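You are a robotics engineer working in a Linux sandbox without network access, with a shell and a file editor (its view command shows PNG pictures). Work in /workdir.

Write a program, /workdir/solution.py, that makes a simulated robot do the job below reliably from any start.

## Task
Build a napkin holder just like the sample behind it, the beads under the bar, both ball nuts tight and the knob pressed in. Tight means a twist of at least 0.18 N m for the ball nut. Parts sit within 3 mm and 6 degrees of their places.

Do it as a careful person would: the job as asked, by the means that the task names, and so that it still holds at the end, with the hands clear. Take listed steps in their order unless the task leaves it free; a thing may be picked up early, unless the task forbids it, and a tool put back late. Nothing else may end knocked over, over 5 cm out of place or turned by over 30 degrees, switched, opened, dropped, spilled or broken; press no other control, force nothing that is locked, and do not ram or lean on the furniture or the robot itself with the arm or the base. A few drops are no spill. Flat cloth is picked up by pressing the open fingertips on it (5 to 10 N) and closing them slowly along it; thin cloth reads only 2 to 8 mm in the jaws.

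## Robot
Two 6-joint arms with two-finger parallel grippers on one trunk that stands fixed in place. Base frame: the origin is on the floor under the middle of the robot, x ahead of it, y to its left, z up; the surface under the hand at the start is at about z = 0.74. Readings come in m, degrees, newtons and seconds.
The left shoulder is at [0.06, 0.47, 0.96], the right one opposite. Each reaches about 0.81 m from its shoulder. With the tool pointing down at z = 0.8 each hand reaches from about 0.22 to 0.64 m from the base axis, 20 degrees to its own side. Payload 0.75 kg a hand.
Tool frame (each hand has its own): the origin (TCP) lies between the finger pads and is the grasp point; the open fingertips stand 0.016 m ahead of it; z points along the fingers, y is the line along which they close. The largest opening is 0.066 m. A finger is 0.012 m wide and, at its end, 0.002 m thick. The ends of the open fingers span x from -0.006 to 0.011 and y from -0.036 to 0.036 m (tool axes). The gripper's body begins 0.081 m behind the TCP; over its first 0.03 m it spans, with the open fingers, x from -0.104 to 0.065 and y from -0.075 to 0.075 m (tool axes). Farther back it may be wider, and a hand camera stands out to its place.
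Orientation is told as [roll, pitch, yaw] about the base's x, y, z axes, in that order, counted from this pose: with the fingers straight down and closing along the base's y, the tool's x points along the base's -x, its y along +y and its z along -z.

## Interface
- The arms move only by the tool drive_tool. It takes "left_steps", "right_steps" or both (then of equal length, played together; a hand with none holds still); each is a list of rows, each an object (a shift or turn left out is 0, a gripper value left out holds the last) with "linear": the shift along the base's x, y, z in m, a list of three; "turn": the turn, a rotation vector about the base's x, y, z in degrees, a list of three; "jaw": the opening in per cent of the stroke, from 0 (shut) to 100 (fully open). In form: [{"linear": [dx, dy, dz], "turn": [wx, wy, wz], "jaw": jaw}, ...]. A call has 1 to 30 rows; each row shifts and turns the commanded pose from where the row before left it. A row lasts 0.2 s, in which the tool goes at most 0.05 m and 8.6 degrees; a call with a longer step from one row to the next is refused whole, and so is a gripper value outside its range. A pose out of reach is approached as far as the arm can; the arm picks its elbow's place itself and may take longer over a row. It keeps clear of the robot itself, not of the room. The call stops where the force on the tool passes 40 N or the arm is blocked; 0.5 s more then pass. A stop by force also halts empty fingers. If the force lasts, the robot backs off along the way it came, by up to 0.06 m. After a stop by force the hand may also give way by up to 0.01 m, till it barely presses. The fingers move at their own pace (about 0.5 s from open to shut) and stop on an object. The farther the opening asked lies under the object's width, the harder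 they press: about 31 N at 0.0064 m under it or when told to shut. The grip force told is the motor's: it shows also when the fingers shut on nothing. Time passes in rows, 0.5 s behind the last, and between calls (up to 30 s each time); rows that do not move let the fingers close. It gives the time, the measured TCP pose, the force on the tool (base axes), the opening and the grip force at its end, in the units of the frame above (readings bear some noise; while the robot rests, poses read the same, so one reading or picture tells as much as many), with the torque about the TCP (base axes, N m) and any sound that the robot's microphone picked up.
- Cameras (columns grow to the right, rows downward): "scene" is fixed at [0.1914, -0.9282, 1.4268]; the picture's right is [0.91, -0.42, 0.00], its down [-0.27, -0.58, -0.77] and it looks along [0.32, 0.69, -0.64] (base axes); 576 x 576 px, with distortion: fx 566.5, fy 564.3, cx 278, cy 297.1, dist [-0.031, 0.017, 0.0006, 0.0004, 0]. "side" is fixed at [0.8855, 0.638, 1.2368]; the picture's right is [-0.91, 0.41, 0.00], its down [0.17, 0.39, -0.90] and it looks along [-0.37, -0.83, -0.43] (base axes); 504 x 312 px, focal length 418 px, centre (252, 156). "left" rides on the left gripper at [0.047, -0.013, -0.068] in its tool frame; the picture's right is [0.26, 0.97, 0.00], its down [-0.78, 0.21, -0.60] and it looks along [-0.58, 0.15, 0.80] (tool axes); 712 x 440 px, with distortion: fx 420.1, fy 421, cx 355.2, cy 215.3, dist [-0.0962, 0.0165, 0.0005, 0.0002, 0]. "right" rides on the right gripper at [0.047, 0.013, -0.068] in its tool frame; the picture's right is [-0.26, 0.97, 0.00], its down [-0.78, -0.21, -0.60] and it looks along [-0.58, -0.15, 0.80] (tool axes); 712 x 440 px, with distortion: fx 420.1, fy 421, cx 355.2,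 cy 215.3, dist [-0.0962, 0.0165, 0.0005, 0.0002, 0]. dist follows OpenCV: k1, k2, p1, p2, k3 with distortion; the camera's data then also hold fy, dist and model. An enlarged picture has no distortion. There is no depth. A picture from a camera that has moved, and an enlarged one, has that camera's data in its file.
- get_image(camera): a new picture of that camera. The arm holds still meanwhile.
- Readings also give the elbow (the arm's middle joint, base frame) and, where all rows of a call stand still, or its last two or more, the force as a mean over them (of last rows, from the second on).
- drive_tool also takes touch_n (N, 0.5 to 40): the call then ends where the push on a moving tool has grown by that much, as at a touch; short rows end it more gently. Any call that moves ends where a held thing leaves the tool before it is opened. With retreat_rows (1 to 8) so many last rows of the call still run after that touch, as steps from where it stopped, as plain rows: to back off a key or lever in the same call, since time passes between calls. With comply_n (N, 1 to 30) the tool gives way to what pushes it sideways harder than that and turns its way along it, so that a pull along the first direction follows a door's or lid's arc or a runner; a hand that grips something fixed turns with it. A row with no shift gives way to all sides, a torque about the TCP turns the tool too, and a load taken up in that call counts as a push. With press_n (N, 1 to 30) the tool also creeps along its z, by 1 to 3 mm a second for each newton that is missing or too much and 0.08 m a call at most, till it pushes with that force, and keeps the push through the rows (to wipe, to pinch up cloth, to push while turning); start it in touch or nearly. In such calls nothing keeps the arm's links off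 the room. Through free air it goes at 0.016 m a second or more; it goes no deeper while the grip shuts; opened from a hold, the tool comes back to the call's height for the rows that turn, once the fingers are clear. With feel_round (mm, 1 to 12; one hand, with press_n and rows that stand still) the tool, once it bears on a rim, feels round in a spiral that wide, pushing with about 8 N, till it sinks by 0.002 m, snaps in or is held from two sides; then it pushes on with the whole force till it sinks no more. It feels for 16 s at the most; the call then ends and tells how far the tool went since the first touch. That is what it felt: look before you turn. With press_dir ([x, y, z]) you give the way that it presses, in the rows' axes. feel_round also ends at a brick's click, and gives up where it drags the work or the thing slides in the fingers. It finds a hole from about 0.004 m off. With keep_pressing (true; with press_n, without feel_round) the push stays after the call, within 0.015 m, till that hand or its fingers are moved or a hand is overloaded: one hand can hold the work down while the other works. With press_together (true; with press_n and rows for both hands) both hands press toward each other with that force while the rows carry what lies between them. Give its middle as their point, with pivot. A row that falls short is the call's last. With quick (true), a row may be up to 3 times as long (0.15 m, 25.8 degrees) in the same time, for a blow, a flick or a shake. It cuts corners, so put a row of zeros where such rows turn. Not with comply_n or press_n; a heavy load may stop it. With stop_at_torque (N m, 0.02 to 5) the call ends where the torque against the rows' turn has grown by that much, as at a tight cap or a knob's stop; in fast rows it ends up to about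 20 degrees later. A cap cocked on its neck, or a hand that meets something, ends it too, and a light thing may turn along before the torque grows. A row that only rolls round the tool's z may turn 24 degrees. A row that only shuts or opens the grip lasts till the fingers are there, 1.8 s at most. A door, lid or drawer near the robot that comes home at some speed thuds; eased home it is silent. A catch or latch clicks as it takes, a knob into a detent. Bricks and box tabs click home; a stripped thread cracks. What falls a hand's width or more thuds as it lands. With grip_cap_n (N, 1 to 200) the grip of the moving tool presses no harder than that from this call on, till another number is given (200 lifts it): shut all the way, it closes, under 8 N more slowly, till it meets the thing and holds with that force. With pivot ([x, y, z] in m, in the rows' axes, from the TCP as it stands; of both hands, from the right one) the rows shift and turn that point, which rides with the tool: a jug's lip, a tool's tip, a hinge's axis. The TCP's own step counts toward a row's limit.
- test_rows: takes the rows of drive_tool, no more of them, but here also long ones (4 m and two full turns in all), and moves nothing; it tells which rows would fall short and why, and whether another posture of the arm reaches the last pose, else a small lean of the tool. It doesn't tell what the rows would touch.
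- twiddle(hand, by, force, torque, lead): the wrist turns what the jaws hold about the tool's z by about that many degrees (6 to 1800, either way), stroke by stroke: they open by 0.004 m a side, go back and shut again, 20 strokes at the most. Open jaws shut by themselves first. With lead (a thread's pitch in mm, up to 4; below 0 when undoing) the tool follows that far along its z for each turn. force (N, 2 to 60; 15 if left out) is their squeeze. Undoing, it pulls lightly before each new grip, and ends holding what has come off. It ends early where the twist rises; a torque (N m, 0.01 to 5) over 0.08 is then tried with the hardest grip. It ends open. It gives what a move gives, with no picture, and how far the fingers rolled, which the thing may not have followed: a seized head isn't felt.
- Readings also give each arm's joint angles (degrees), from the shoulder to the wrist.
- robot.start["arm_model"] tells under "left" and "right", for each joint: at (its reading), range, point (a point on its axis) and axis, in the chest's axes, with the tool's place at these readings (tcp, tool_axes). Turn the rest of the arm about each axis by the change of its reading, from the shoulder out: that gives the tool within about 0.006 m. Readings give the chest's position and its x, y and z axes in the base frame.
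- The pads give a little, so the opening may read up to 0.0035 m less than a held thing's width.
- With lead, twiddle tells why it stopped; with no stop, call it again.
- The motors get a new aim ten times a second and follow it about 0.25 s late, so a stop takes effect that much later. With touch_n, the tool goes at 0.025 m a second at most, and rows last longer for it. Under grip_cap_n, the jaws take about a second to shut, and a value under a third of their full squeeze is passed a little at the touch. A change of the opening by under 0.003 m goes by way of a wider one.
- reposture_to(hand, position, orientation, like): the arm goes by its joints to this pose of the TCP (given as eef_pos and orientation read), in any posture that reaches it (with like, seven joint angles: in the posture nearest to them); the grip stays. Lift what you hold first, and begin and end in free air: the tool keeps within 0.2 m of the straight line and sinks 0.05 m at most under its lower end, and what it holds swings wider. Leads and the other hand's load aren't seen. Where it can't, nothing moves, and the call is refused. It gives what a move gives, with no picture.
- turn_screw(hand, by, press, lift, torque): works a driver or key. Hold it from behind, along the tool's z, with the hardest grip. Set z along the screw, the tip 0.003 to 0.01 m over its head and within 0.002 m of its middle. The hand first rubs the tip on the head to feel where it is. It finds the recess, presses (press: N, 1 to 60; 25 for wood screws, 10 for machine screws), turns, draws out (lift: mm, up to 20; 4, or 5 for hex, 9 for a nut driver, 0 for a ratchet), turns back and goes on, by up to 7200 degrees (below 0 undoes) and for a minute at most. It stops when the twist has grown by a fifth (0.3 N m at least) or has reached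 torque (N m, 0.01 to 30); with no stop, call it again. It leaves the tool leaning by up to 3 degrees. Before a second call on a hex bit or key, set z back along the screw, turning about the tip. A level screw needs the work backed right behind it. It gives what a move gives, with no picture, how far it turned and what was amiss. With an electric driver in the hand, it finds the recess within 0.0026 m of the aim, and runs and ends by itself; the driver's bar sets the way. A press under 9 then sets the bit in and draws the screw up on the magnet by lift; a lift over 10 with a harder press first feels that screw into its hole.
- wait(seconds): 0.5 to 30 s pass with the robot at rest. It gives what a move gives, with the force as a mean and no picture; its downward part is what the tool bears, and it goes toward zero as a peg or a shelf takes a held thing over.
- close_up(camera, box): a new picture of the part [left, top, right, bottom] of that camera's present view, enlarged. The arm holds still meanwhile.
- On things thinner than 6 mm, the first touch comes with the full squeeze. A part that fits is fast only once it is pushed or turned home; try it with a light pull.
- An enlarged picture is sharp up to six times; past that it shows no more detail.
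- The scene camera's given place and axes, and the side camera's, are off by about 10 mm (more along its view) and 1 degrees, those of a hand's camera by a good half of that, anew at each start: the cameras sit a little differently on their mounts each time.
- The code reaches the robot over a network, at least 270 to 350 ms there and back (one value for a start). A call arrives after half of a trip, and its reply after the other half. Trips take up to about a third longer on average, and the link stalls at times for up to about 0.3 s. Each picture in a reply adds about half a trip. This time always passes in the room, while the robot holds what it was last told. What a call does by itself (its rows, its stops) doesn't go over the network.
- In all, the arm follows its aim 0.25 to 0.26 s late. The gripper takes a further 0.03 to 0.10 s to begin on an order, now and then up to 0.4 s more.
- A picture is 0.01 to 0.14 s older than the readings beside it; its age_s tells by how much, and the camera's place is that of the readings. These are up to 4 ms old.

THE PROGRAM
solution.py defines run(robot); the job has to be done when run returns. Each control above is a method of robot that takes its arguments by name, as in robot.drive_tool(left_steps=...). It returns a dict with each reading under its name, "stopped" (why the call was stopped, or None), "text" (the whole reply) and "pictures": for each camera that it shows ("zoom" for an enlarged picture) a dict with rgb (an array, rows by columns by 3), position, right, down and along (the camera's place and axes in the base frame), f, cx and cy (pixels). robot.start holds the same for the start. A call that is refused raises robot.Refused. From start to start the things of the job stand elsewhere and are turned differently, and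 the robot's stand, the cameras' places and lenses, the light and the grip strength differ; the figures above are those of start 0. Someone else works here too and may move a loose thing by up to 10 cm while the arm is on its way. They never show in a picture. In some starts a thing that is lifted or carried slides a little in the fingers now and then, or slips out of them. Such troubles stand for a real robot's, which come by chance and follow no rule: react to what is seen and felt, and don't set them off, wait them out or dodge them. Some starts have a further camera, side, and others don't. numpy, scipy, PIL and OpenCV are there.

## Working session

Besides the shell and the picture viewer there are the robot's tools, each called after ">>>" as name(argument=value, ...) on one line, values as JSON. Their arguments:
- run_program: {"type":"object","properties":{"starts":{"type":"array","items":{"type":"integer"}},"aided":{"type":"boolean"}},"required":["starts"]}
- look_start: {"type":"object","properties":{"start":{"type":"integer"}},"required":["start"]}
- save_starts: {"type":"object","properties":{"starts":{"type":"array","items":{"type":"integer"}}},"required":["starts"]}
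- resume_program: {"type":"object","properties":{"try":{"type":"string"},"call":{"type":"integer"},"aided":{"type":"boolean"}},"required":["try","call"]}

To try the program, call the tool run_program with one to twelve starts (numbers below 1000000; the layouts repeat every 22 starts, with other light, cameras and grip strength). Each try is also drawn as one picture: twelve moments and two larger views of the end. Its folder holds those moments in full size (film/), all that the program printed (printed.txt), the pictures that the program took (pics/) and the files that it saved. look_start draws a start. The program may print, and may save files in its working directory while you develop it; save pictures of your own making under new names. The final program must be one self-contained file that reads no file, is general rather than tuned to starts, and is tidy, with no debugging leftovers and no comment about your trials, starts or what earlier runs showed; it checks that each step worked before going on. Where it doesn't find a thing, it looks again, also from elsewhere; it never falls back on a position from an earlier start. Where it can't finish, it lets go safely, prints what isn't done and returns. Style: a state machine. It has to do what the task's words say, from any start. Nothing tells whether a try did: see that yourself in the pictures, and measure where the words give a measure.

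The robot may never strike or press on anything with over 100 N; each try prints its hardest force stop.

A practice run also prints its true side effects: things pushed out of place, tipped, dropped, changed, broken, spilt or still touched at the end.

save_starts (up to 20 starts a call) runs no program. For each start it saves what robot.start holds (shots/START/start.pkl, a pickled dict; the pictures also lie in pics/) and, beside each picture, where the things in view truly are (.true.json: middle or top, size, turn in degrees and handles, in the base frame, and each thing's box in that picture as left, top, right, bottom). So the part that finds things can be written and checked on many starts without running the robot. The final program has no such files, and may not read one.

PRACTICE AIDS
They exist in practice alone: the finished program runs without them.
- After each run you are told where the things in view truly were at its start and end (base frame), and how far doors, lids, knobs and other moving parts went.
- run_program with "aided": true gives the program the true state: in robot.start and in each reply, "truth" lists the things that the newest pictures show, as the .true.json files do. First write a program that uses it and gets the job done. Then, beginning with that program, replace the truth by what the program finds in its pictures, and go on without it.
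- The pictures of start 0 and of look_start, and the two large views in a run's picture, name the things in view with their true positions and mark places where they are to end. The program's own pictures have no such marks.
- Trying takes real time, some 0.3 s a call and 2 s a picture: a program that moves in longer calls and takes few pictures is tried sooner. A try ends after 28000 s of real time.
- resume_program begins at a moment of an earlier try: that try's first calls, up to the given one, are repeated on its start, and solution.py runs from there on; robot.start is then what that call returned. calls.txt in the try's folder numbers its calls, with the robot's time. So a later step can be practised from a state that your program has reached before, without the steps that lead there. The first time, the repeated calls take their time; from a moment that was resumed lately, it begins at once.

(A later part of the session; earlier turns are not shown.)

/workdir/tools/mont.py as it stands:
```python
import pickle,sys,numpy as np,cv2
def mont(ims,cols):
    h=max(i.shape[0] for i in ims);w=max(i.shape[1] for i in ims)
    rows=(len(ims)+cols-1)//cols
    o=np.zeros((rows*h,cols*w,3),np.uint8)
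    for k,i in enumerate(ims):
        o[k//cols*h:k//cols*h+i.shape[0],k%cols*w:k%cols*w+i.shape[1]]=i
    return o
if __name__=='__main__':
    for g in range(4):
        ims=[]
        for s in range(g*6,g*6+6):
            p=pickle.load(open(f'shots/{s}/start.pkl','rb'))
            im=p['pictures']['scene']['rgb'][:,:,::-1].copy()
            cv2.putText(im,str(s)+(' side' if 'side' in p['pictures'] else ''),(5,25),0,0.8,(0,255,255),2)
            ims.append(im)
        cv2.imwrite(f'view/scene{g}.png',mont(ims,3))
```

View /workdir/view/scene0.png

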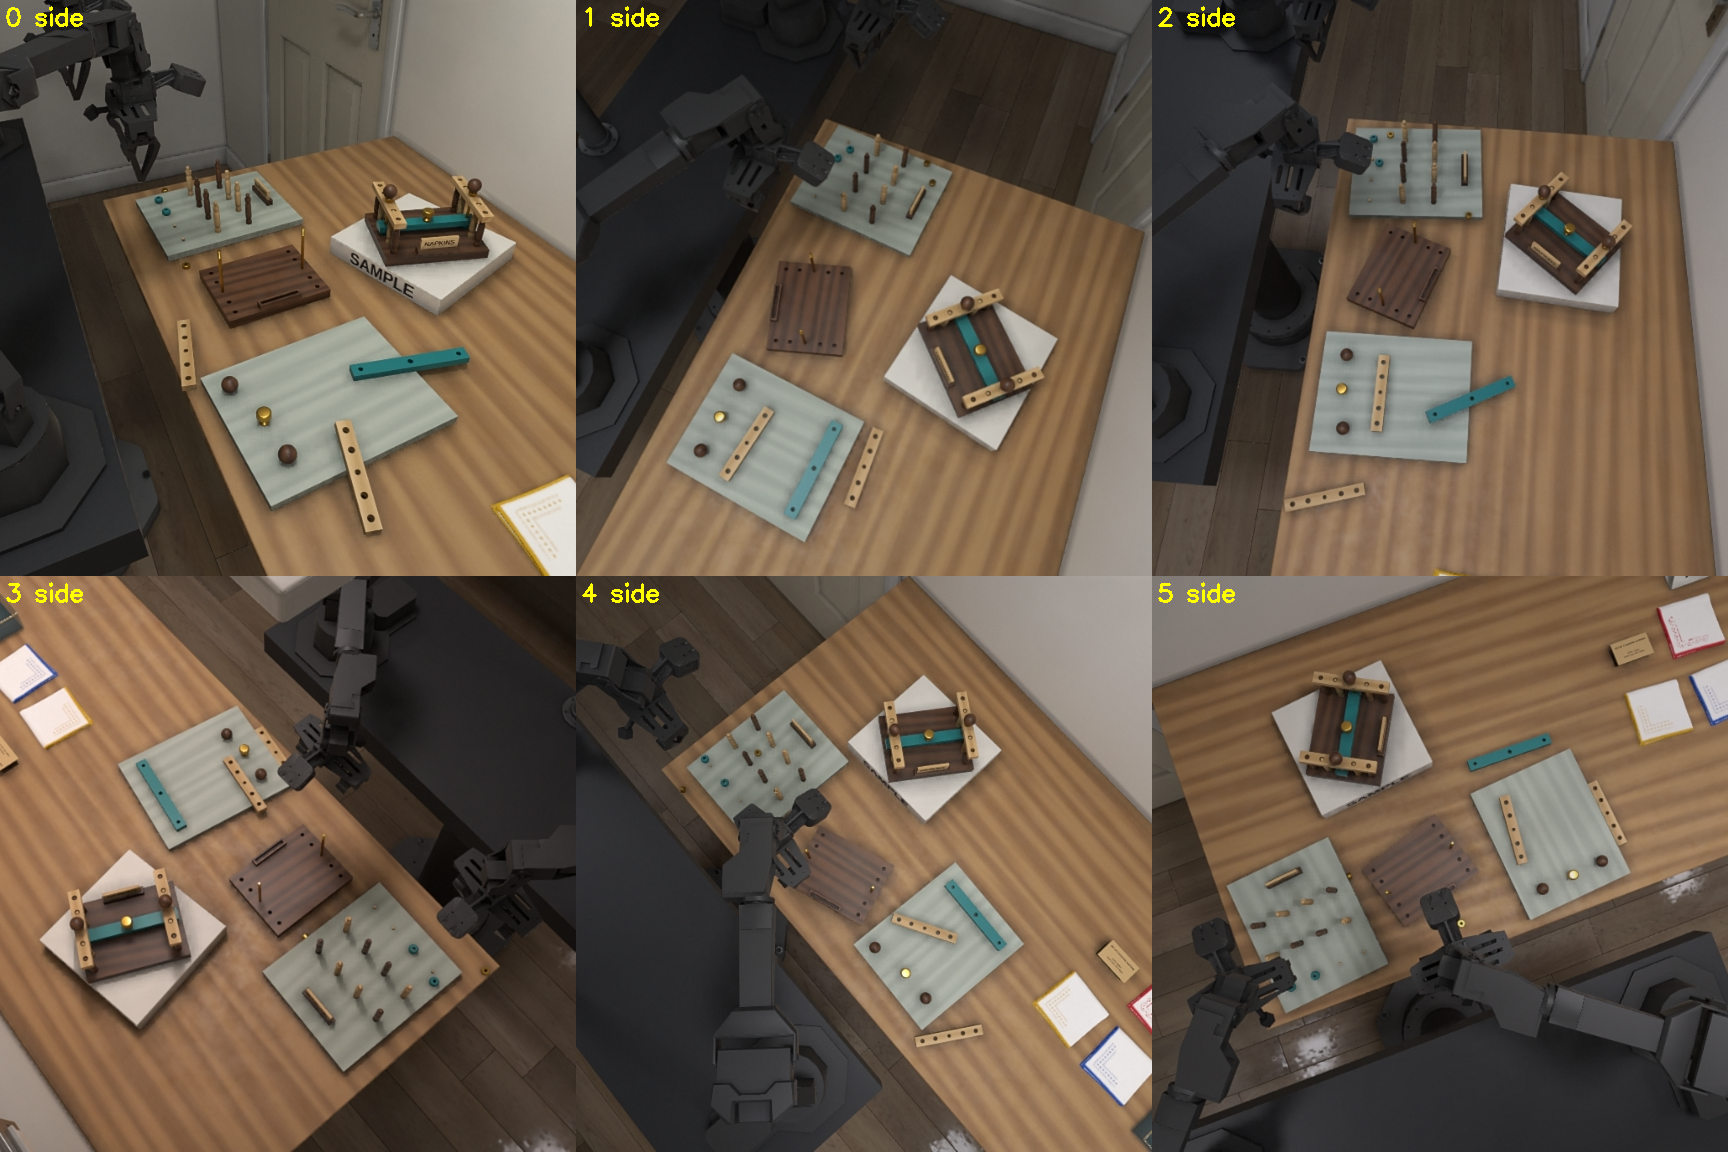

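View /workdir/view/scene1.png

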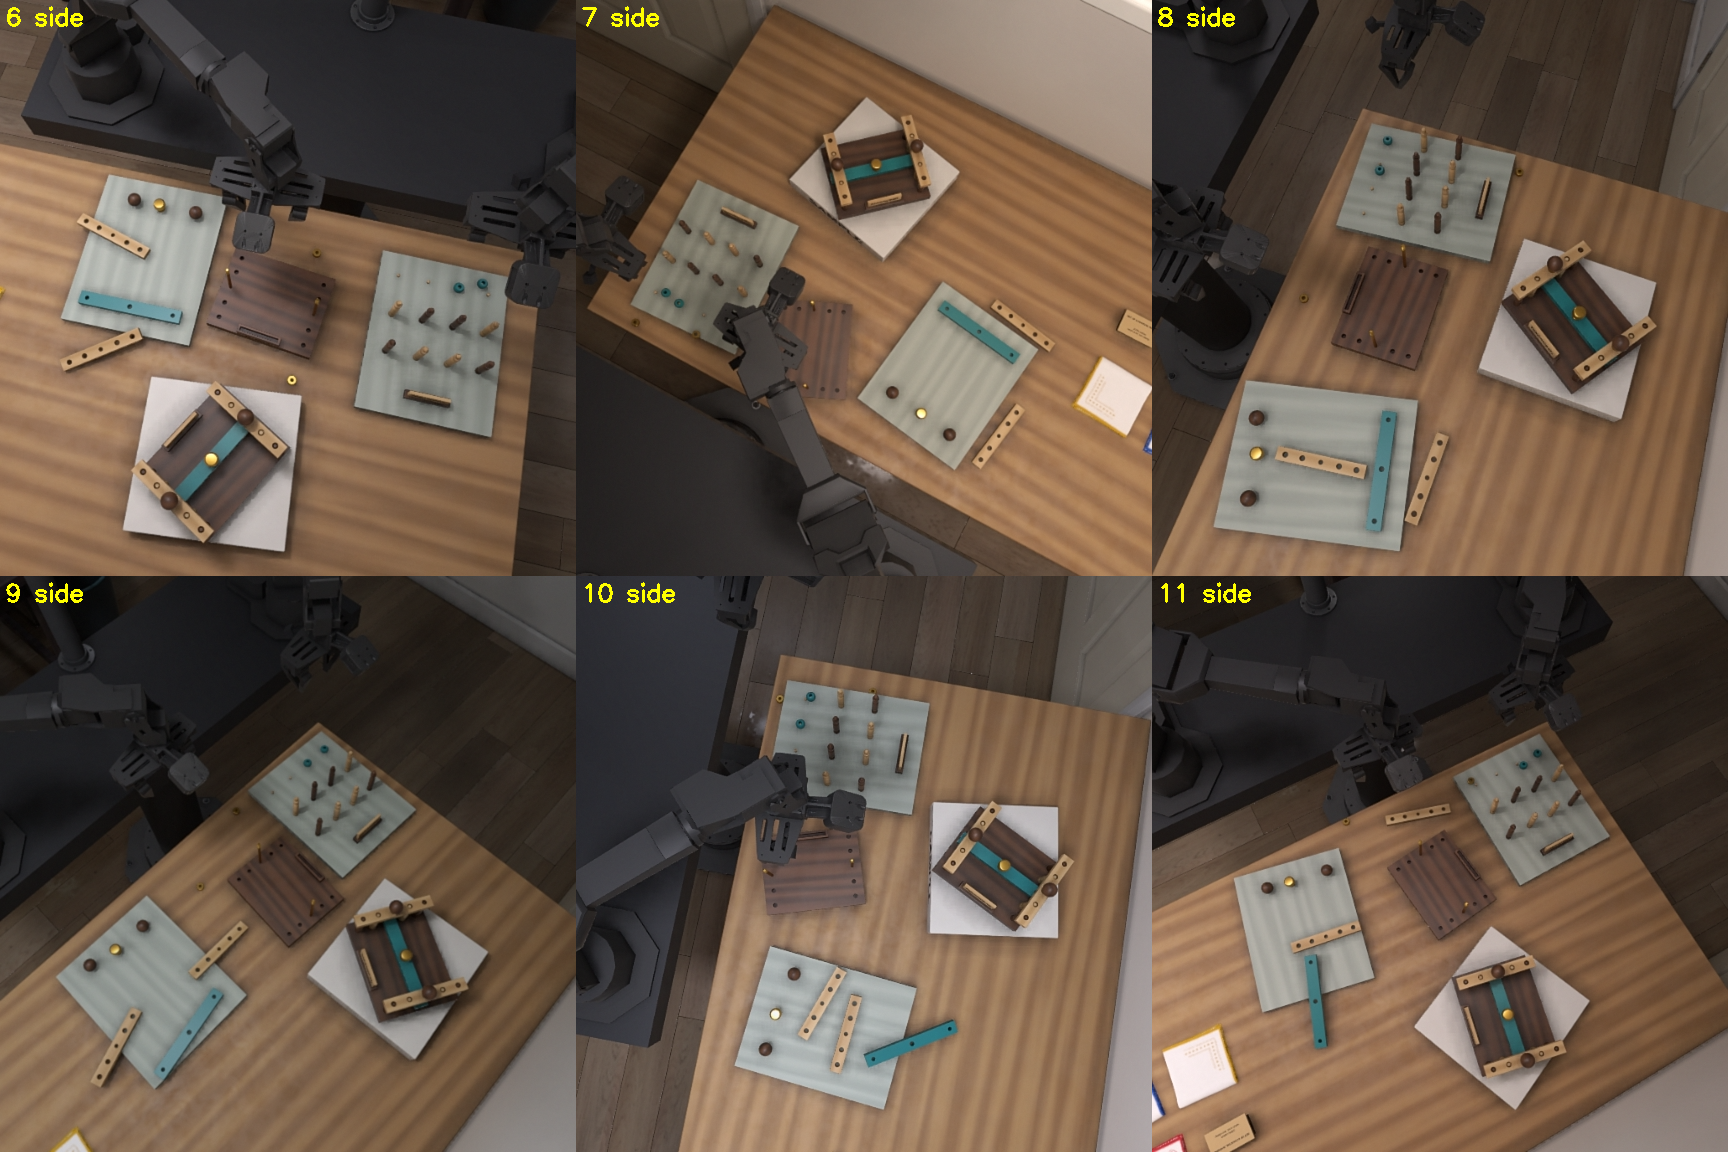

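View /workdir/view/scene2.png

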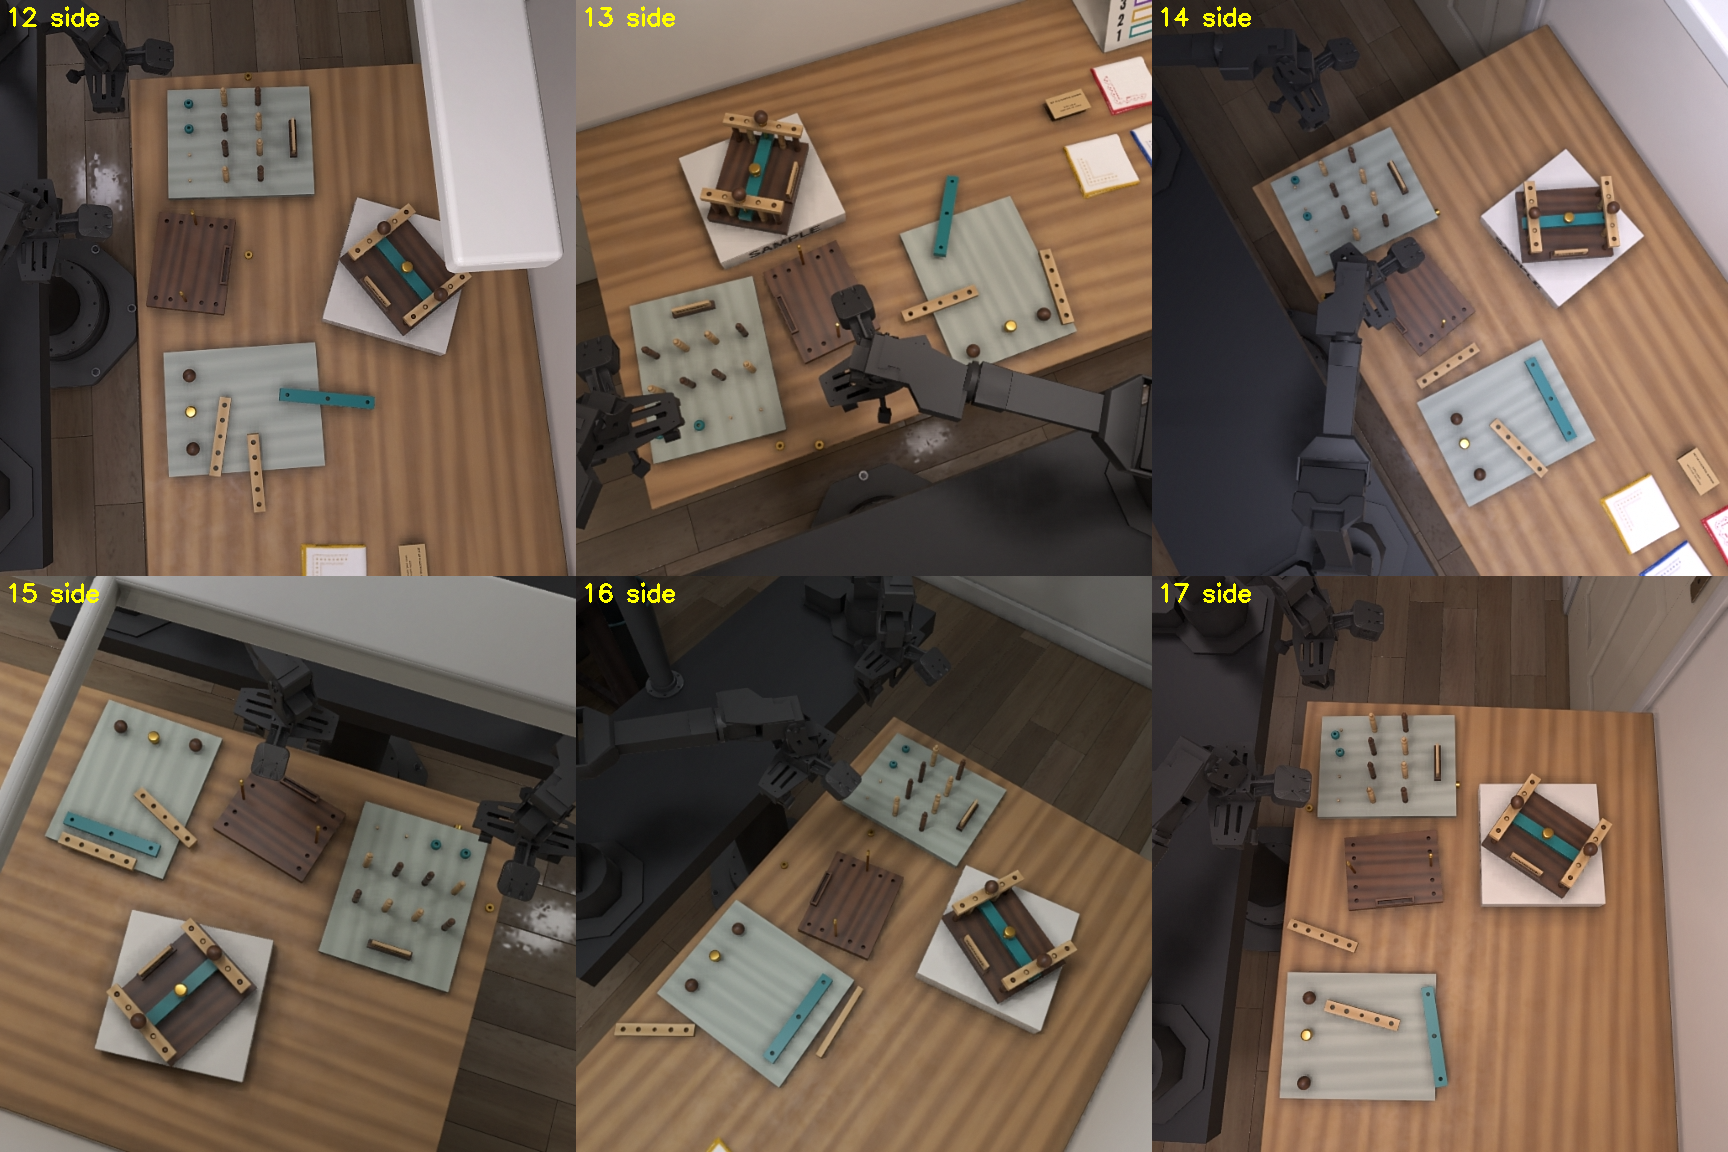

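View /workdir/view/scene3.png

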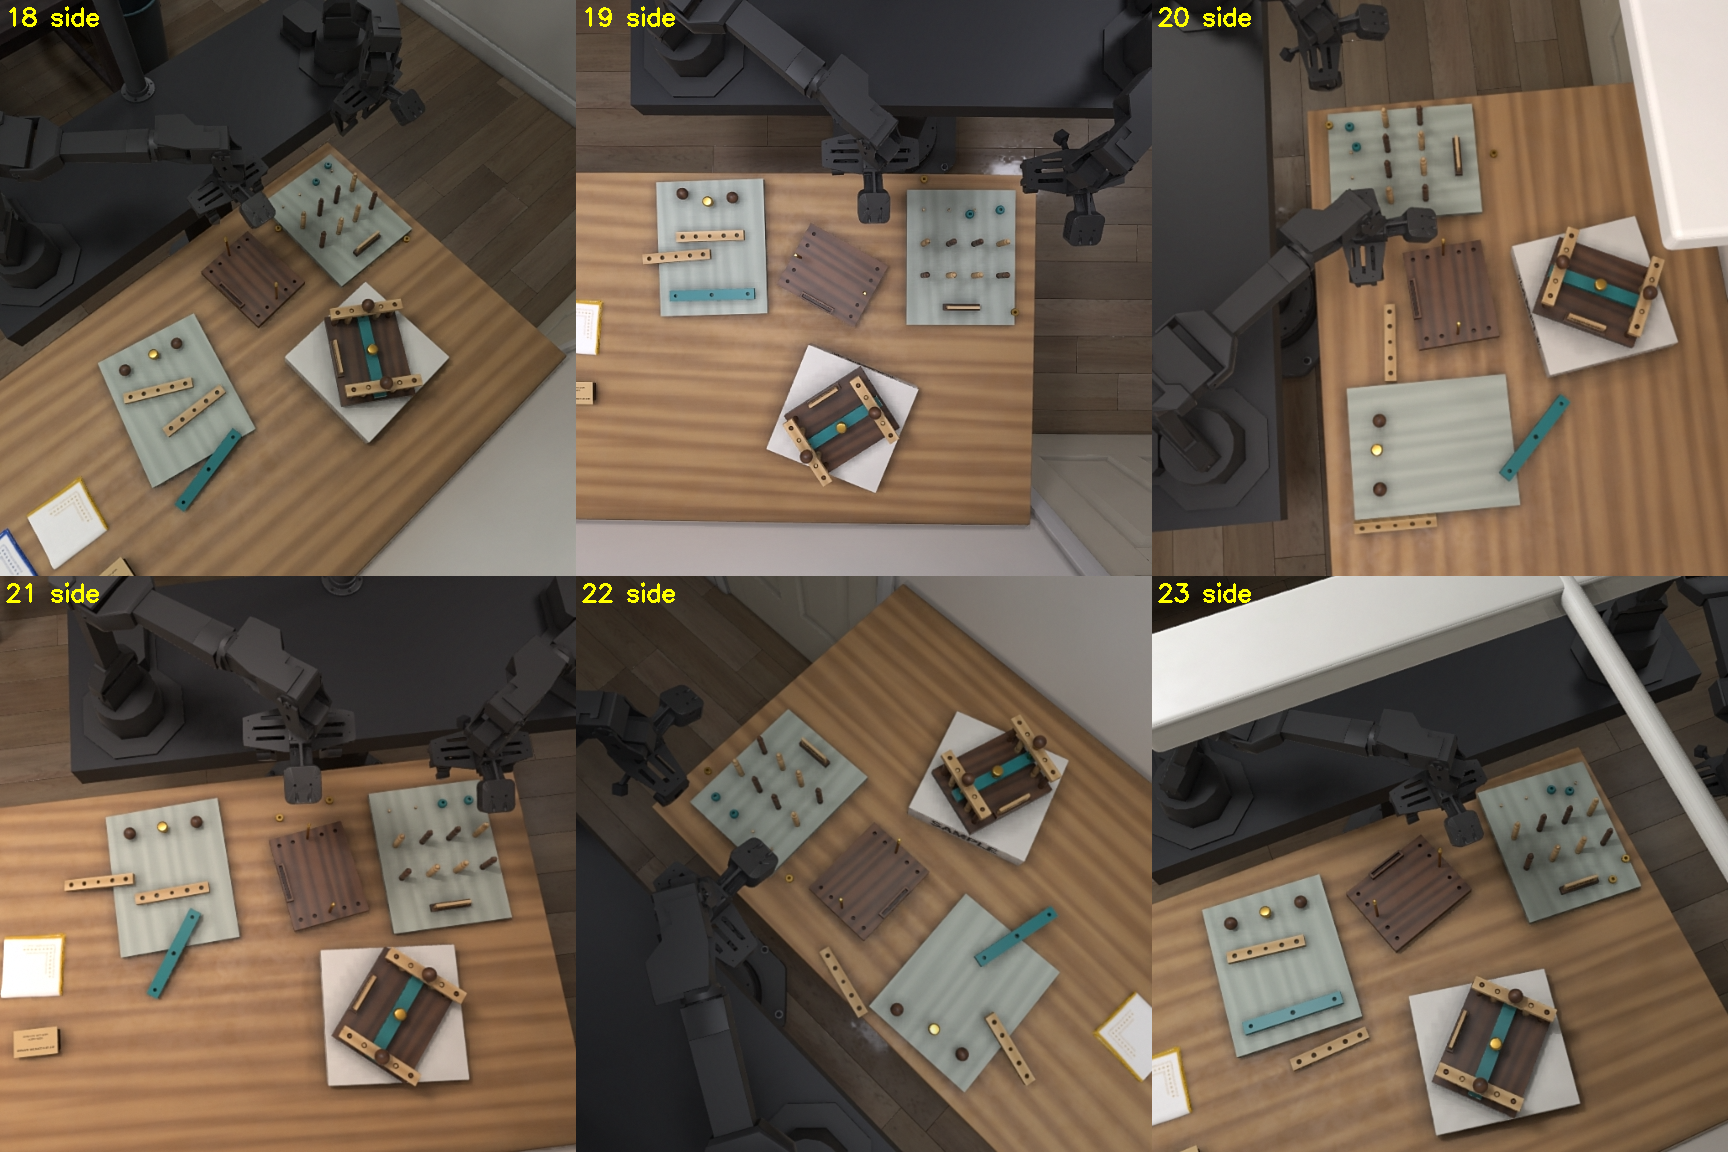

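```bash
cd /workdir; cat > tools/truth.py <<'E'
import json,glob
def things(s):
    out={}
    for f in glob.glob(f'/workdir/shots/{s}/pics/*.true.json'):
        for t in json.load(open(f))['things']:
            out[(t['name'],tuple(t['centre']))]=t
    return list(out.values())
if __name__=='__main__':
    names=set()
    for s in range(24):
        T=things(s)
        names|={t['name'] for t in T}
        o=[]
        for n,a in [('holder base','B'),('name plate','P'),('teal weight bar','W'),('top rail','R'),('brass collar','C')]:
            for t in T:
                if t['name']==n: o.append(f"{a}({t['centre'][0]:.3f},{t['centre'][1]:.3f},{t['centre'][2]:.3f},{t['yaw']:.0f}"+(f",t{t['tilt']}" if t['tilt'] else '')+')')
        print(s,' '.join(o))
    print(names)
    for s in range(24):
        for t in things(s):
            if t['name'] not in ('holder base','name plate','teal weight bar','top rail','brass collar','teal bead','dark spindle','pale spindle'): print(s,t)
E
python3 tools/truth.py | cut -c1-260 | head -70
```

```text
0 B(0.503,-0.184,0.796,0) P(0.623,0.095,0.774,-89) W(0.623,-0.475,0.762,-13) R(0.320,-0.289,0.746,76) R(0.451,-0.606,0.760,-104,t11) C(0.392,-0.061,0.744,93)
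1 B(0.372,-0.150,0.796,-72) P(0.490,0.167,0.774,-94) W(0.515,-0.440,0.762,-94) R(0.600,-0.400,0.746,-89) R(0.379,-0.448,0.762,81) C(0.475,0.280,0.760,-176)
2 B(0.468,-0.145,0.796,71) P(0.590,0.126,0.774,-86) W(0.635,-0.401,0.762,29,t10) R(0.375,-0.605,0.746,-163) R(0.457,-0.404,0.762,-89) C(0.607,0.008,0.760,141)
3 B(0.495,-0.128,0.796,0) P(0.625,0.106,0.774,-91) W(0.584,-0.450,0.762,-98) R(0.431,-0.357,0.762,82) R(0.325,-0.382,0.746,82) C(0.552,-0.016,0.748,-180,t90)
4 B(0.402,-0.208,0.796,-70) P(0.555,0.105,0.774,-90) W(0.572,-0.477,0.762,-92) R(0.465,-0.423,0.762,120) R(0.349,-0.636,0.746,-31) C(0.255,0.191,0.748,43,t90)
5 B(0.500,-0.107,0.796,-74) P(0.587,0.169,0.774,-85) W(0.675,-0.380,0.746,89) R(0.512,-0.323,0.762,174) R(0.475,-0.530,0.746,5) C(0.363,-0.149,0.744,115)
6 B(0.406,-0.067,0.796,84) P(0.521,0.235,0.774,-90) W(0.476,-0.313,0.762,-89) R(0.561,-0.342,0.755,-55,t10) R(0.349,-0.385,0.762,74) C(0.290,-0.006,0.744,-122)
7 B(0.390,-0.135,0.796,-156) P(0.561,0.130,0.774,-87) W(0.581,-0.421,0.762,-98) R(0.639,-0.497,0.746,80) R(0.413,-0.551,0.746,-11,t180) C(0.305,0.085,0.760,96)
8 B(0.554,0.019,0.796,-89) P(0.650,0.277,0.774,-86) W(0.637,-0.254,0.762,-78) R(0.711,-0.242,0.746,88) R(0.539,-0.275,0.762,7) C(0.699,0.371,0.744,21,t180)
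9 B(0.545,-0.062,0.796,175) P(0.581,0.163,0.774,-92) W(0.618,-0.401,0.762,100) R(0.538,-0.513,0.762,109) R(0.541,-0.250,0.758,-87,t9) C(0.331,0.002,0.744,162)
10 B(0.401,-0.228,0.796,-163) P(0.536,0.041,0.774,-89) W(0.652,-0.523,0.759,29,t9) R(0.524,-0.527,0.762,-96) R(0.469,-0.479,0.762,70) C(0.265,0.118,0.744,-97)
11 B(0.541,-0.062,0.796,-173) P(0.585,0.208,0.774,-89) W(0.641,-0.410,0.761,160,t9) R(0.531,-0.335,0.762,81) R(0.370,-0.031,0.746,74) C(0.357,0.115,0.760,86)
12 B(0.459,-0.047,0.796,80) P(0.683,0.203,0.774,-92) W(0.709,-0.337,0.760,-9,t9) R(0.562,-0.468,0.761,91,t12) R(0.498,-0.395,0.762,79) C(0.599,0.358,0.744,-73)
13 B(0.556,-0.032,0.796,-174) P(0.617,0.201,0.774,-95) W(0.639,-0.322,0.762,-32,t10) R(0.473,-0.241,0.762,91) R(0.432,-0.462,0.762,-7) C(0.325,0.123,0.744,19)
14 B(0.436,-0.099,0.796,-82) P(0.536,0.160,0.774,-94) W(0.561,-0.427,0.762,-94) R(0.414,-0.255,0.746,-178) R(0.449,-0.477,0.762,-77) C(0.262,0.011,0.744,126)
15 B(0.402,-0.067,0.796,-104) P(0.574,0.195,0.774,-90) W(0.525,-0.354,0.762,-92) R(0.464,-0.271,0.762,64) R(0.564,-0.368,0.762,-93) C(0.310,0.255,0.748,90,t90)
16 B(0.467,-0.163,0.796,-77) P(0.554,0.159,0.774,-88) W(0.526,-0.413,0.762,-88) R(0.593,-0.372,0.751,94,t90) R(0.319,-0.592,0.746,-144) C(0.398,0.004,0.744,174)
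17 B(0.470,-0.078,0.796,8) P(0.554,0.164,0.774,-87) W(0.570,-0.409,0.762,101) R(0.332,-0.222,0.746,163) R(0.427,-0.376,0.762,168) C(0.278,0.055,0.744,-157,t180)
18 B(0.380,-0.099,0.796,5) P(0.497,0.165,0.774,-90) W(0.653,-0.444,0.757,-78,t13) R(0.541,-0.394,0.762,88) R(0.456,-0.428,0.762,63) C(0.547,0.258,0.744,145)
19 B(0.525,-0.186,0.796,61) P(0.594,0.099,0.774,-90) W(0.571,-0.452,0.762,-88) R(0.487,-0.531,0.762,-85) R(0.441,-0.456,0.762,-88) C(0.308,0.016,0.744,-74)
20 B(0.507,-0.210,0.796,-85) P(0.548,0.074,0.774,-91) W(0.636,-0.497,0.756,-134,t8) R(0.383,-0.293,0.746,87) R(0.367,-0.627,0.751,0,t36) C(0.624,0.082,0.744,154)
21 B(0.429,-0.132,0.796,9) P(0.524,0.122,0.774,-89) W(0.555,-0.436,0.760,146,t10) R(0.434,-0.430,0.762,-87) R(0.393,-0.579,0.758,87,t9) C(0.294,-0.196,0.744,146)
22 B(0.503,-0.184,0.796,0) P(0.623,0.095,0.774,-89) W(0.623,-0.475,0.762,-13) R(0.320,-0.289,0.746,76) R(0.451,-0.606,0.760,-104,t11) C(0.392,-0.061,0.744,93)
23 B(0.372,-0.150,0.796,-72) P(0.490,0.167,0.774,-94) W(0.515,-0.440,0.762,-94) R(0.600,-0.400,0.746,-89) R(0.379,-0.448,0.762,81) C(0.475,0.280,0.760,-176)
{'teal weight bar', 'dark spindle', 'holder base', 'teal bead', 'name plate', 'pale spindle', 'top rail', 'brass collar'}
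```

```bash
cd /workdir; cat > solution.py <<'E'
import numpy as np, os, pickle
from scipy.spatial.transform import Rotation as Rot
def ori(r,h): return Rot.from_euler('xyz',r[h+'_orientation'],degrees=True)
class S: pass
def go(robot,st,h,p,rpy,jaw=None,show=False):
    r=st.r
    d=np.array(p)-np.array(r[h+'_eef_pos'])
    w=(Rot.from_euler('xyz',rpy,degrees=True)*ori(r,h).inv()).as_rotvec(degrees=True)
    n=int(max(1,np.ceil(np.linalg.norm(d)/0.03),np.ceil(np.linalg.norm(w)/7)))
    rows=[{'linear':(d/n).tolist(),'turn':(w/n).tolist()} for _ in range(n)]
    if jaw is not None: rows[0]['jaw']=jaw
    st.r=robot.drive_tool(**{h+'_steps':rows})
    print('go',h,p,rpy,'->',st.r[h+'_eef_pos'],st.r[h+'_orientation'],st.r[h+'_force'],st.r['stopped'],st.r['time'])
    if show: print(st.r['text'],st.r.keys(),st.r['pictures'].keys())
def box(pic,p,w):
    d=np.array(p)-pic['position']; z=d@pic['along']
    u=pic['cx']+pic['f']*(d@pic['right'])/z; v=pic['cy']+pic['f']*(d@pic['down'])/z
    s=pic['f']*w/z/2
    return [int(u-s),int(v-s),int(u+s),int(v+s)]
def run(robot):
    st=S(); st.r=robot.start
    print(os.getcwd(),os.cpu_count())
    P=robot.start['pictures']
    for c in ('scene','side'):
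        for p,w in (([0.80,-0.20,0.82],0.28),([0.503,-0.184,0.78],0.26),([0.52,0.09,0.78],0.26),([0.39,-0.46,0.77],0.22)):
            r=robot.close_up(camera=c,box=box(P[c],p,w))
            print(r['text'],{k:{a:(b.shape if a=='rgb' else b) for a,b in v.items()} for k,v in r['pictures'].items()})
    go(robot,st,'right',[0.40,-0.19,1.0],[0,0,0],show=True)
    r=robot.get_image(camera='right'); print(r['text'],r.keys())
    go(robot,st,'right',[0.60,-0.20,0.95],[0,-20,0])
    r=robot.get_image(camera='right')
    r=robot.close_up(camera='right',box=[200,100,512,340])
    go(robot,st,'right',[0.45,-0.19,0.9],[0,0,0])
    r=robot.get_image(camera='right')
    go(robot,st,'right',[0.39,-0.46,0.88],[0,0,0])
    r=robot.get_image(camera='right')
    go(robot,st,'right',[0.39,-0.46,0.88],[0,0,0],jaw=0)
    r=robot.get_image(camera='right')
    print(r.get('truth'))
    go(robot,st,'left',[0.40,0.09,0.89],[0,0,0])
    r=robot.get_image(camera='left')
    print(r.get('truth'))
    open('test.txt','w').write('hi')
E
```

```text
(no output)
```

>>> run_program(starts=[0], aided=true)

```text
start 0: the program ran to its end; ended at 19 s after 21 calls; force stops 0; side effects: none; picture: runs/003_start0/film.png
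truly, at the start (base frame, m): holder base middle [0.503, -0.184, 0.796], turned 0.0 degrees; teal bead middle [0.406, 0.175, 0.762], turned -89.0 degrees; teal bead middle [0.407, 0.119, 0.762], turned -89.0 degrees; teal weight bar middle [0.623, -0.475, 0.762], turned -13.0 degrees; name plate middle [0.623, 0.095, 0.774], turned -89.0 degrees; dark spindle middle [0.551, 0.178, 0.786], turned -89.0 degrees; dark spindle middle [0.554, 0.01, 0.786], turned -89.0 degrees; dark spindle middle [0.482, 0.12, 0.786], turned -89.0 degrees; dark spindle middle [0.483, 0.064, 0.786], turned -89.0 degrees; pale spindle middle [0.552, 0.122, 0.786], turned -89.0 degrees; pale spindle middle [0.553, 0.066, 0.786], turned -89.0 degrees; pale spindle middle [0.481, 0.176, 0.786], turned -89.0 degrees; pale spindle middle [0.484, 0.008, 0.786], turned -89.0 degrees; top rail middle [0.32, -0.289, 0.746], turned 76.0 degrees; top rail middle [0.451, -0.606, 0.76], turned -104.0 degrees; brass collar middle [0.392, -0.061, 0.744], turned 93.0 degrees
truly, at the end (base frame, m): holder base middle [0.503, -0.184, 0.796], turned 0.0 degrees; teal bead middle [0.406, 0.175, 0.762], turned -89.0 degrees; teal bead middle [0.407, 0.119, 0.762], turned -89.0 degrees; teal weight bar middle [0.623, -0.475, 0.762], turned -13.0 degrees; name plate middle [0.623, 0.095, 0.774], turned -89.0 degrees; dark spindle middle [0.551, 0.178, 0.786], turned -89.0 degrees; dark spindle middle [0.554, 0.01, 0.786], turned -89.0 degrees; dark spindle middle [0.482, 0.12, 0.786], turned -89.0 degrees; dark spindle middle [0.483, 0.064, 0.786], turned -89.0 degrees; pale spindle middle [0.552, 0.122, 0.786], turned -89.0 degrees; pale spindle middle [0.553, 0.066, 0.786], turned -89.0 degrees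; pale spindle middle [0.481, 0.176, 0.786], turned -89.0 degrees; pale spindle middle [0.484, 0.008, 0.786], turned -89.0 degrees; top rail middle [0.32, -0.289, 0.746], turned 76.0 degrees; top rail middle [0.451, -0.606, 0.76], turned -104.0 degrees; brass collar middle [0.392, -0.061, 0.744], turned 93.0 degrees
, 0.744], 'size': [0.016, 0.015, 0.008], 'yaw': 93.0, 'tilt': 0, 'foot_top_z': [0.74, 0.748]}]
go left [0.4, 0.09, 0.89] [0, 0, 0] -> [0.3941, 0.0936, 0.8912] [0.4, 0.5, 0.0] [-3.9, 3.8, 0.2] None 18.4
[{'name': 'holder base', 'centre': [0.503, -0.184, 0.796], 'size': [0.196, 0.156, 0.111], 'yaw': 0.0, 'tilt': 0, 'foot_top_z': [0.74, 0.851]}, {'name': 'teal bead', 'centre': [0.406, 0.175, 0.762], 'size': [0.019, 0.018, 0.012], 'yaw': -89.0, 'tilt': 0, 'foot_top_z': [0.756, 0.768]}, {'name': 'teal bead', 'centre': [0.407, 0.119, 0.762], 'size': [0.019, 0.018, 0.012], 'yaw': -89.0, 'tilt': 0, 'foot_top_z': [0.756, 0.768]}, {'name': 'teal weight bar', 'centre': [0.623, -0.475, 0.762], 'size': [0.188, 0.024, 0.012], 'yaw': -13.0, 'tilt': 0, 'foot_top_z': [0.756, 0.768]}, {'name': 'name plate', 'centre': [0.623, 0.095, 0.774], 'size': [0.07, 0.006, 0.028], 'yaw': -89.0, 'tilt': 0, 'foot_top_z': [0.76, 0.788]}, {'name': 'dark spindle', 'centre': [0.551, 0.178, 0.786], 'size': [0.013, 0.013, 0.081], 'yaw': -89.0, 'tilt': 0, 'foot_top_z': [0.745, 0.826]}, {'name': 'dark spindle', 'centre': [0.554, 0.01, 0.786], 'size': [0.013, 0.013, 0.081], 'yaw': -89.0, 'tilt': 0, 'foot_top_z': [0.745, 0.826]}, {'name': 'dark spindle', 'centre': [0.482, 0.12, 0.786], 'size': [0.013, 0.013, 0.081], 'yaw': -89.0, 'tilt': 0, 'foot_top_z': [0.745, 0.826]}, {'name': 'dark spindle', 'centre': [0.483, 0.064, 0.786], 'size': [0.013, 0.013, 0.081], 'yaw': -89.0, 'tilt': 0, 'foot_top_z': [0.745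, 0.826]}, {'name': 'pale spindle', 'centre': [0.552, 0.122, 0.786], 'size': [0.013, 0.013, 0.081], 'yaw': -89.0, 'tilt': 0, 'foot_top_z': [0.745, 0.826]}, {'name': 'pale spindle', 'centre': [0.553, 0.066, 0.786], 'size': [0.013, 0.013, 0.081], 'yaw': -89.0, 'tilt': 0, 'foot_top_z': [0.745, 0.826]}, {'name': 'pale spindle', 'centre': [0.481, 0.176, 0.786], 'size': [0.013, 0.013, 0.081], 'yaw': -89.0, 'tilt': 0, 'foot_top_z': [0.745, 0.826]}, {'name': 'pale spindle', 'centre': [0.484, 0.008, 0.786], 'size': [0.013, 0.013, 0.081], 'yaw': -89.0, 'tilt': 0, 'foot_top_z': [0.745, 0.826]}, {'name': 'top rail', 'centre': [0.32, -0.289, 0.746], 'size': [0.15, 0.022, 0.012], 'yaw': 76.0, 'tilt': 0, 'foot_top_z': [0.74, 0.752]}, {'name': 'top rail', 'centre': [0.451, -0.606, 0.76], 'size': [0.15, 0.022, 0.012], 'yaw': -104.0, 'tilt': 11, 'foot_top_z': [0.74, 0.779]}, {'name': 'brass collar', 'centre': [0.392, -0.061, 0.744], 'size': [0.016, 0.015, 0.008], 'yaw': 93.0, 'tilt': 0, 'foot_top_z': [0.74, 0.748]}]
```

```bash
cd /workdir; ls -R runs/003_start0; cat runs/003_start0/calls.txt | cut -c1-200; cut -c1-900 runs/003_start0/printed.txt | head -90
```

```text
runs/003_start0:
calls.txt
film
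film.png
pics
printed.txt
solution.py
test.txt

runs/003_start0/film:
00_0s.png
01_0s.png
02_5s.png
03_5s.png
04_5s.png
05_10s.png
06_10s.png
07_16s.png
08_16s.png
09_16s.png
10_19s.png
11_19s.png

runs/003_start0/pics:
000_left.json
000_left.png
000_right.json
000_right.png
000_scene.json
000_scene.png
000_side.json
000_side.png
001_zoom.json
001_zoom.png
002_zoom.json
002_zoom.png
003_zoom.json
003_zoom.png
004_zoom.json
004_zoom.png
005_zoom.json
005_zoom.png
006_zoom.json
006_zoom.png
007_zoom.json
007_zoom.png
008_zoom.json
008_zoom.png
010_right.json
010_right.png
013_right.json
013_right.png
014_zoom.json
014_zoom.png
017_right.json
017_right.png
019_right.json
019_right.png
022_right.json
022_right.png
024_left.json
024_left.png
1 0.2 s close_up
2 0.6 s close_up
3 1.0 s close_up
4 1.5 s close_up
5 1.9 s close_up
6 2.3 s close_up
7 2.8 s close_up
8 3.2 s close_up
9 4.9 s drive_tool
10 5.2 s get_image
11 7.5 s drive_tool
12 7.8 s get_image
13 8.3 s close_up
14 10.4 s drive_tool
15 10.7 s get_image
16 13.6 s drive_tool
17 13.9 s get_image
18 15.5 s drive_tool
19 15.8 s get_image
20 18.4 s drive_tool
21 18.6 s get_image
/workdir/runs/003_start0 2
3.94 times; it has an f, cx and cy of its own {'zoom': {'position': array([ 0.1914, -0.9282,  1.4268]), 'right': array([ 0.9078, -0.4194,  0.    ]), 'down': array([-0.2701, -0.5847, -0.765 ]), 'along': array([ 0.3208,  0.6945, -0.6441]), 'f': 2229.4, 'cx': -215.9, 'cy': 548.7, 'age_s': 0.111, 'rgb': (576, 576, 3)}}
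4.02 times; it has an f, cx and cy of its own {'zoom': {'position': array([ 0.1914, -0.9282,  1.4268]), 'right': array([ 0.9078, -0.4194,  0.    ]), 'down': array([-0.2701, -0.5847, -0.765 ]), 'along': array([ 0.3208,  0.6945, -0.6441]), 'f': 2278.0, 'cx': 354.5, 'cy': 344.9, 'age_s': 0.14, 'rgb': (576, 576, 3)}}
4.76 times; it has an f, cx and cy of its own {'zoom': {'position': array([ 0.1914, -0.9282,  1.4268]), 'right': array([ 0.9078, -0.4194,  0.    ]), 'down': array([-0.2701, -0.5847, -0.765 ]), 'along': array([ 0.3208,  0.6945, -0.6441]), 'f': 2694.6, 'cx': 574.5, 'cy': 710.1, 'age_s': 0.136, 'rgb': (576, 576, 3)}}
3.73 times; it has an f, cx and cy of its own {'zoom': {'position': array([ 0.1914, -0.9282,  1.4268]), 'right': array([ 0.9078, -0.4194,  0.    ]), 'down': array([-0.2701, -0.5847, -0.765 ]), 'along': array([ 0.3208,  0.6945, -0.6441]), 'f': 2113.9, 'cx': 331.1, 'cy': -168.2, 'age_s': 0.132, 'rgb': (576, 576, 3)}}
2.40 times; it has an f, cx and cy of its own {'zoom': {'position': array([0.8855, 0.638 , 1.2368]), 'right': array([-0.913,  0.408,  0.   ]), 'down': array([ 0.1739,  0.3893, -0.9046]), 'along': array([-0.369 , -0.8259, -0.4263]), 'f': 1003.3, 'cx': 547.2, 'cy': 117.6, 'age_s': 0.114, 'rgb': (312, 504, 3)}}
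2.92 times; it has an f, cx and cy of its own {'zoom': {'position': array([0.8855, 0.638 , 1.2368]), 'right': array([-0.913,  0.408,  0.   ]), 'down': array([ 0.1739,  0.3893, -0.9046]), 'along': array([-0.369 , -0.8259, -0.4263]), 'f': 1219.0, 'cx': 236.0, 'cy': 125.4, 'age_s': 0.12, 'rgb': (312, 504, 3)}}
2.24 times; it has an f, cx and cy of its own {'zoom': {'position': array([0.8855, 0.638 , 1.2368]), 'right': array([-0.913,  0.408,  0.   ]), 'down': array([ 0.1739,  0.3893, -0.9046]), 'along': array([-0.369 , -0.8259, -0.4263]), 'f': 938.4, 'cx': 120.7, 'cy': -6.7, 'age_s': 0.126, 'rgb': (312, 504, 3)}}
4.33 times; it has an f, cx and cy of its own {'zoom': {'position': array([0.8855, 0.638 , 1.2368]), 'right': array([-0.913,  0.408,  0.   ]), 'down': array([ 0.1739,  0.3893, -0.9046]), 'along': array([-0.369 , -0.8259, -0.4263]), 'f': 1811.6, 'cx': 247.7, 'cy': 286.0, 'age_s': 0.112, 'rgb': (312, 504, 3)}}
go right [0.4, -0.19, 1.0] [0, 0, 0] -> [0.4006, -0.1891, 0.9969] [-0.4, 0.8, -0.3] [2.9, 2.4, 0.7] None 4.9
time: 4.9
left_eef_pos: [0.2735, 0.0943, 1.0638]
left_orientation: [1.0, 0.7, -0.2]
left_force: [1.0, -0.9, -0.3]
left_moment: [0.04, 0.02, 0.0]
left_gripper_width: 0.0658
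left_finger_force: 0.1
left_joint angles: [60.3, 15.6, 0.0, 68.5, 0.2, 97.1, 60.1]
left_elbow: [0.1271, 0.3508, 1.2303]
right_eef_pos: [0.4006, -0.1891, 0.9969]
right_orientation: [-0.4, 0.8, -0.3]
right_force: [2.9, 2.4, 0.7]
right_moment: [-0.06, -0.04, -0.02]
right_gripper_width: 0.066
right_finger_force: 0.0
right_joint angles: [39.4, 17.4, 0.0, 78.7, 0.2, 84.8, 39.6]
right_elbow: [0.1727, -0.3761, 1.2288]
right joints allow a turn about the tool's z of: [130.0, -210.0]
chest position: [-0.0002, -0.0001, 0.9598]
chest axes: [[1.0, 0.0, 0.0], [0.0, 1.0, 0.0], [0.0, 0.0, 1.0]] dict_keys(['stopped', 'text', 'time', 'left_eef_pos', 'left_orientation', 'left_force', 'left_moment', 'left_gripper_width', 'left_finger_force', 'left_joint angles', 'left_elbow', 'right_eef_pos', 'right_orientation', 'right_force', 'right_moment', 'right_gripper_width', 'right_finger_force', 'right_joint angles', 'right_elbow', "right joints allow a turn about the tool's z of", 'chest position', 'chest axes', 'truth', 'pictures']) dict_keys([])
taken dict_keys(['stopped', 'text', 'taken', 'truth', 'pictures'])
go right [0.6, -0.2, 0.95] [0, -20, 0] -> [0.5947, -0.1998, 0.9483] [0.5, -19.5, 0.5] [-6.8, -4.0, -1.0] None 7.5
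go right [0.45, -0.19, 0.9] [0, 0, 0] -> [0.4557, -0.1933, 0.8971] [-0.5, -0.6, -0.3] [3.9, 3.6, 0.5] None 10.4
go right [0.39, -0.46, 0.88] [0, 0, 0] -> [0.3875, -0.4554, 0.889] [1.4, -0.1, -0.2] [4.2, 0.7, 0.3] None 13.6
go right [0.39, -0.46, 0.88] [0, 0, 0] -> [0.3908, -0.4607, 0.885] [-0.1, -1.1, 0.5] [1.7, 0.1, 1.6] None 15.5
[{'name': 'holder base', 'centre': [0.503, -0.184, 0.796], 'size': [0.196, 0.156, 0.111], 'yaw': 0.0, 'tilt': 0, 'foot_top_z': [0.74, 0.851]}, {'name': 'teal bead', 'centre': [0.406, 0.175, 0.762], 'size': [0.019, 0.018, 0.012], 'yaw': -89.0, 'tilt': 0, 'foot_top_z': [0.756, 0.768]}, {'name': 'teal bead', 'centre': [0.407, 0.119, 0.762], 'size': [0.019, 0.018, 0.012], 'yaw': -89.0, 'tilt': 0, 'foot_top_z': [0.756, 0.768]}, {'name': 'teal weight bar', 'centre': [0.623, -0.475, 0.762], 'size': [0.188, 0.024, 0.012], 'yaw': -13.0, 'tilt': 0, 'foot_top_z': [0.756, 0.768]}, {'name': 'name plate', 'centre': [0.623, 0.095, 0.774], 'size': [0.07, 0.006, 0.028], 'yaw': -89.0, 'tilt': 0, 'foot_top_z': [0.76, 0.788]}, {'name': 'dark spindle', 'centre': [0.551, 0.178, 0.786], 'size': [0.013, 0.013, 0.081], 'yaw': -89.0, 'tilt': 0, 'foot_top_z': [0.745, 0.826]}, {'name': 'dark spindle', 'centre': [0.
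go left [0.4, 0.09, 0.89] [0, 0, 0] -> [0.3941, 0.0936, 0.8912] [0.4, 0.5, 0.0] [-3.9, 3.8, 0.2] None 18.4
[{'name': 'holder base', 'centre': [0.503, -0.184, 0.796], 'size': [0.196, 0.156, 0.111], 'yaw': 0.0, 'tilt': 0, 'foot_top_z': [0.74, 0.851]}, {'name': 'teal bead', 'centre': [0.406, 0.175, 0.762], 'size': [0.019, 0.018, 0.012], 'yaw': -89.0, 'tilt': 0, 'foot_top_z': [0.756, 0.768]}, {'name': 'teal bead', 'centre': [0.407, 0.119, 0.762], 'size': [0.019, 0.018, 0.012], 'yaw': -89.0, 'tilt': 0, 'foot_top_z': [0.756, 0.768]}, {'name': 'teal weight bar', 'centre': [0.623, -0.475, 0.762], 'size': [0.188, 0.024, 0.012], 'yaw': -13.0, 'tilt': 0, 'foot_top_z': [0.756, 0.768]}, {'name': 'name plate', 'centre': [0.623, 0.095, 0.774], 'size': [0.07, 0.006, 0.028], 'yaw': -89.0, 'tilt': 0, 'foot_top_z': [0.76, 0.788]}, {'name': 'dark spindle', 'centre': [0.551, 0.178, 0.786], 'size': [0.013, 0.013, 0.081], 'yaw': -89.0, 'tilt': 0, 'foot_top_z': [0.745, 0.826]}, {'name': 'dark spindle', 'centre': [0.
```

```bash
cd /workdir; cat > tools/m.py <<'E'
import sys,cv2,numpy as np,os
sys.path.insert(0,'/workdir/tools')
from mont import mont
# usage: m.py out cols scale files...
out,cols,sc=sys.argv[1],int(sys.argv[2]),float(sys.argv[3])
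ims=[]
for f in sys.argv[4:]:
    im=cv2.imread(f)
    im=cv2.resize(im,None,fx=sc,fy=sc,interpolation=cv2.INTER_CUBIC if sc>1 else cv2.INTER_AREA)
    cv2.putText(im,os.path.basename(f)[:-4],(3,14),0,0.5,(0,255,255),1)
    ims.append(im)
cv2.imwrite('/workdir/view/'+out+'.png',mont(ims,cols))
E
d=runs/003_start0/pics; python3 tools/m.py a 2 1.3 $d/00[1-4]_zoom.png;  python3 tools/m.py b 2 1.6 $d/00[5-8]_zoom.png; python3 tools/m.py c 2 1.1 $d/01[0-9]_*.png $d/022*.png $d/024*.png
```

```text
(no output)
```

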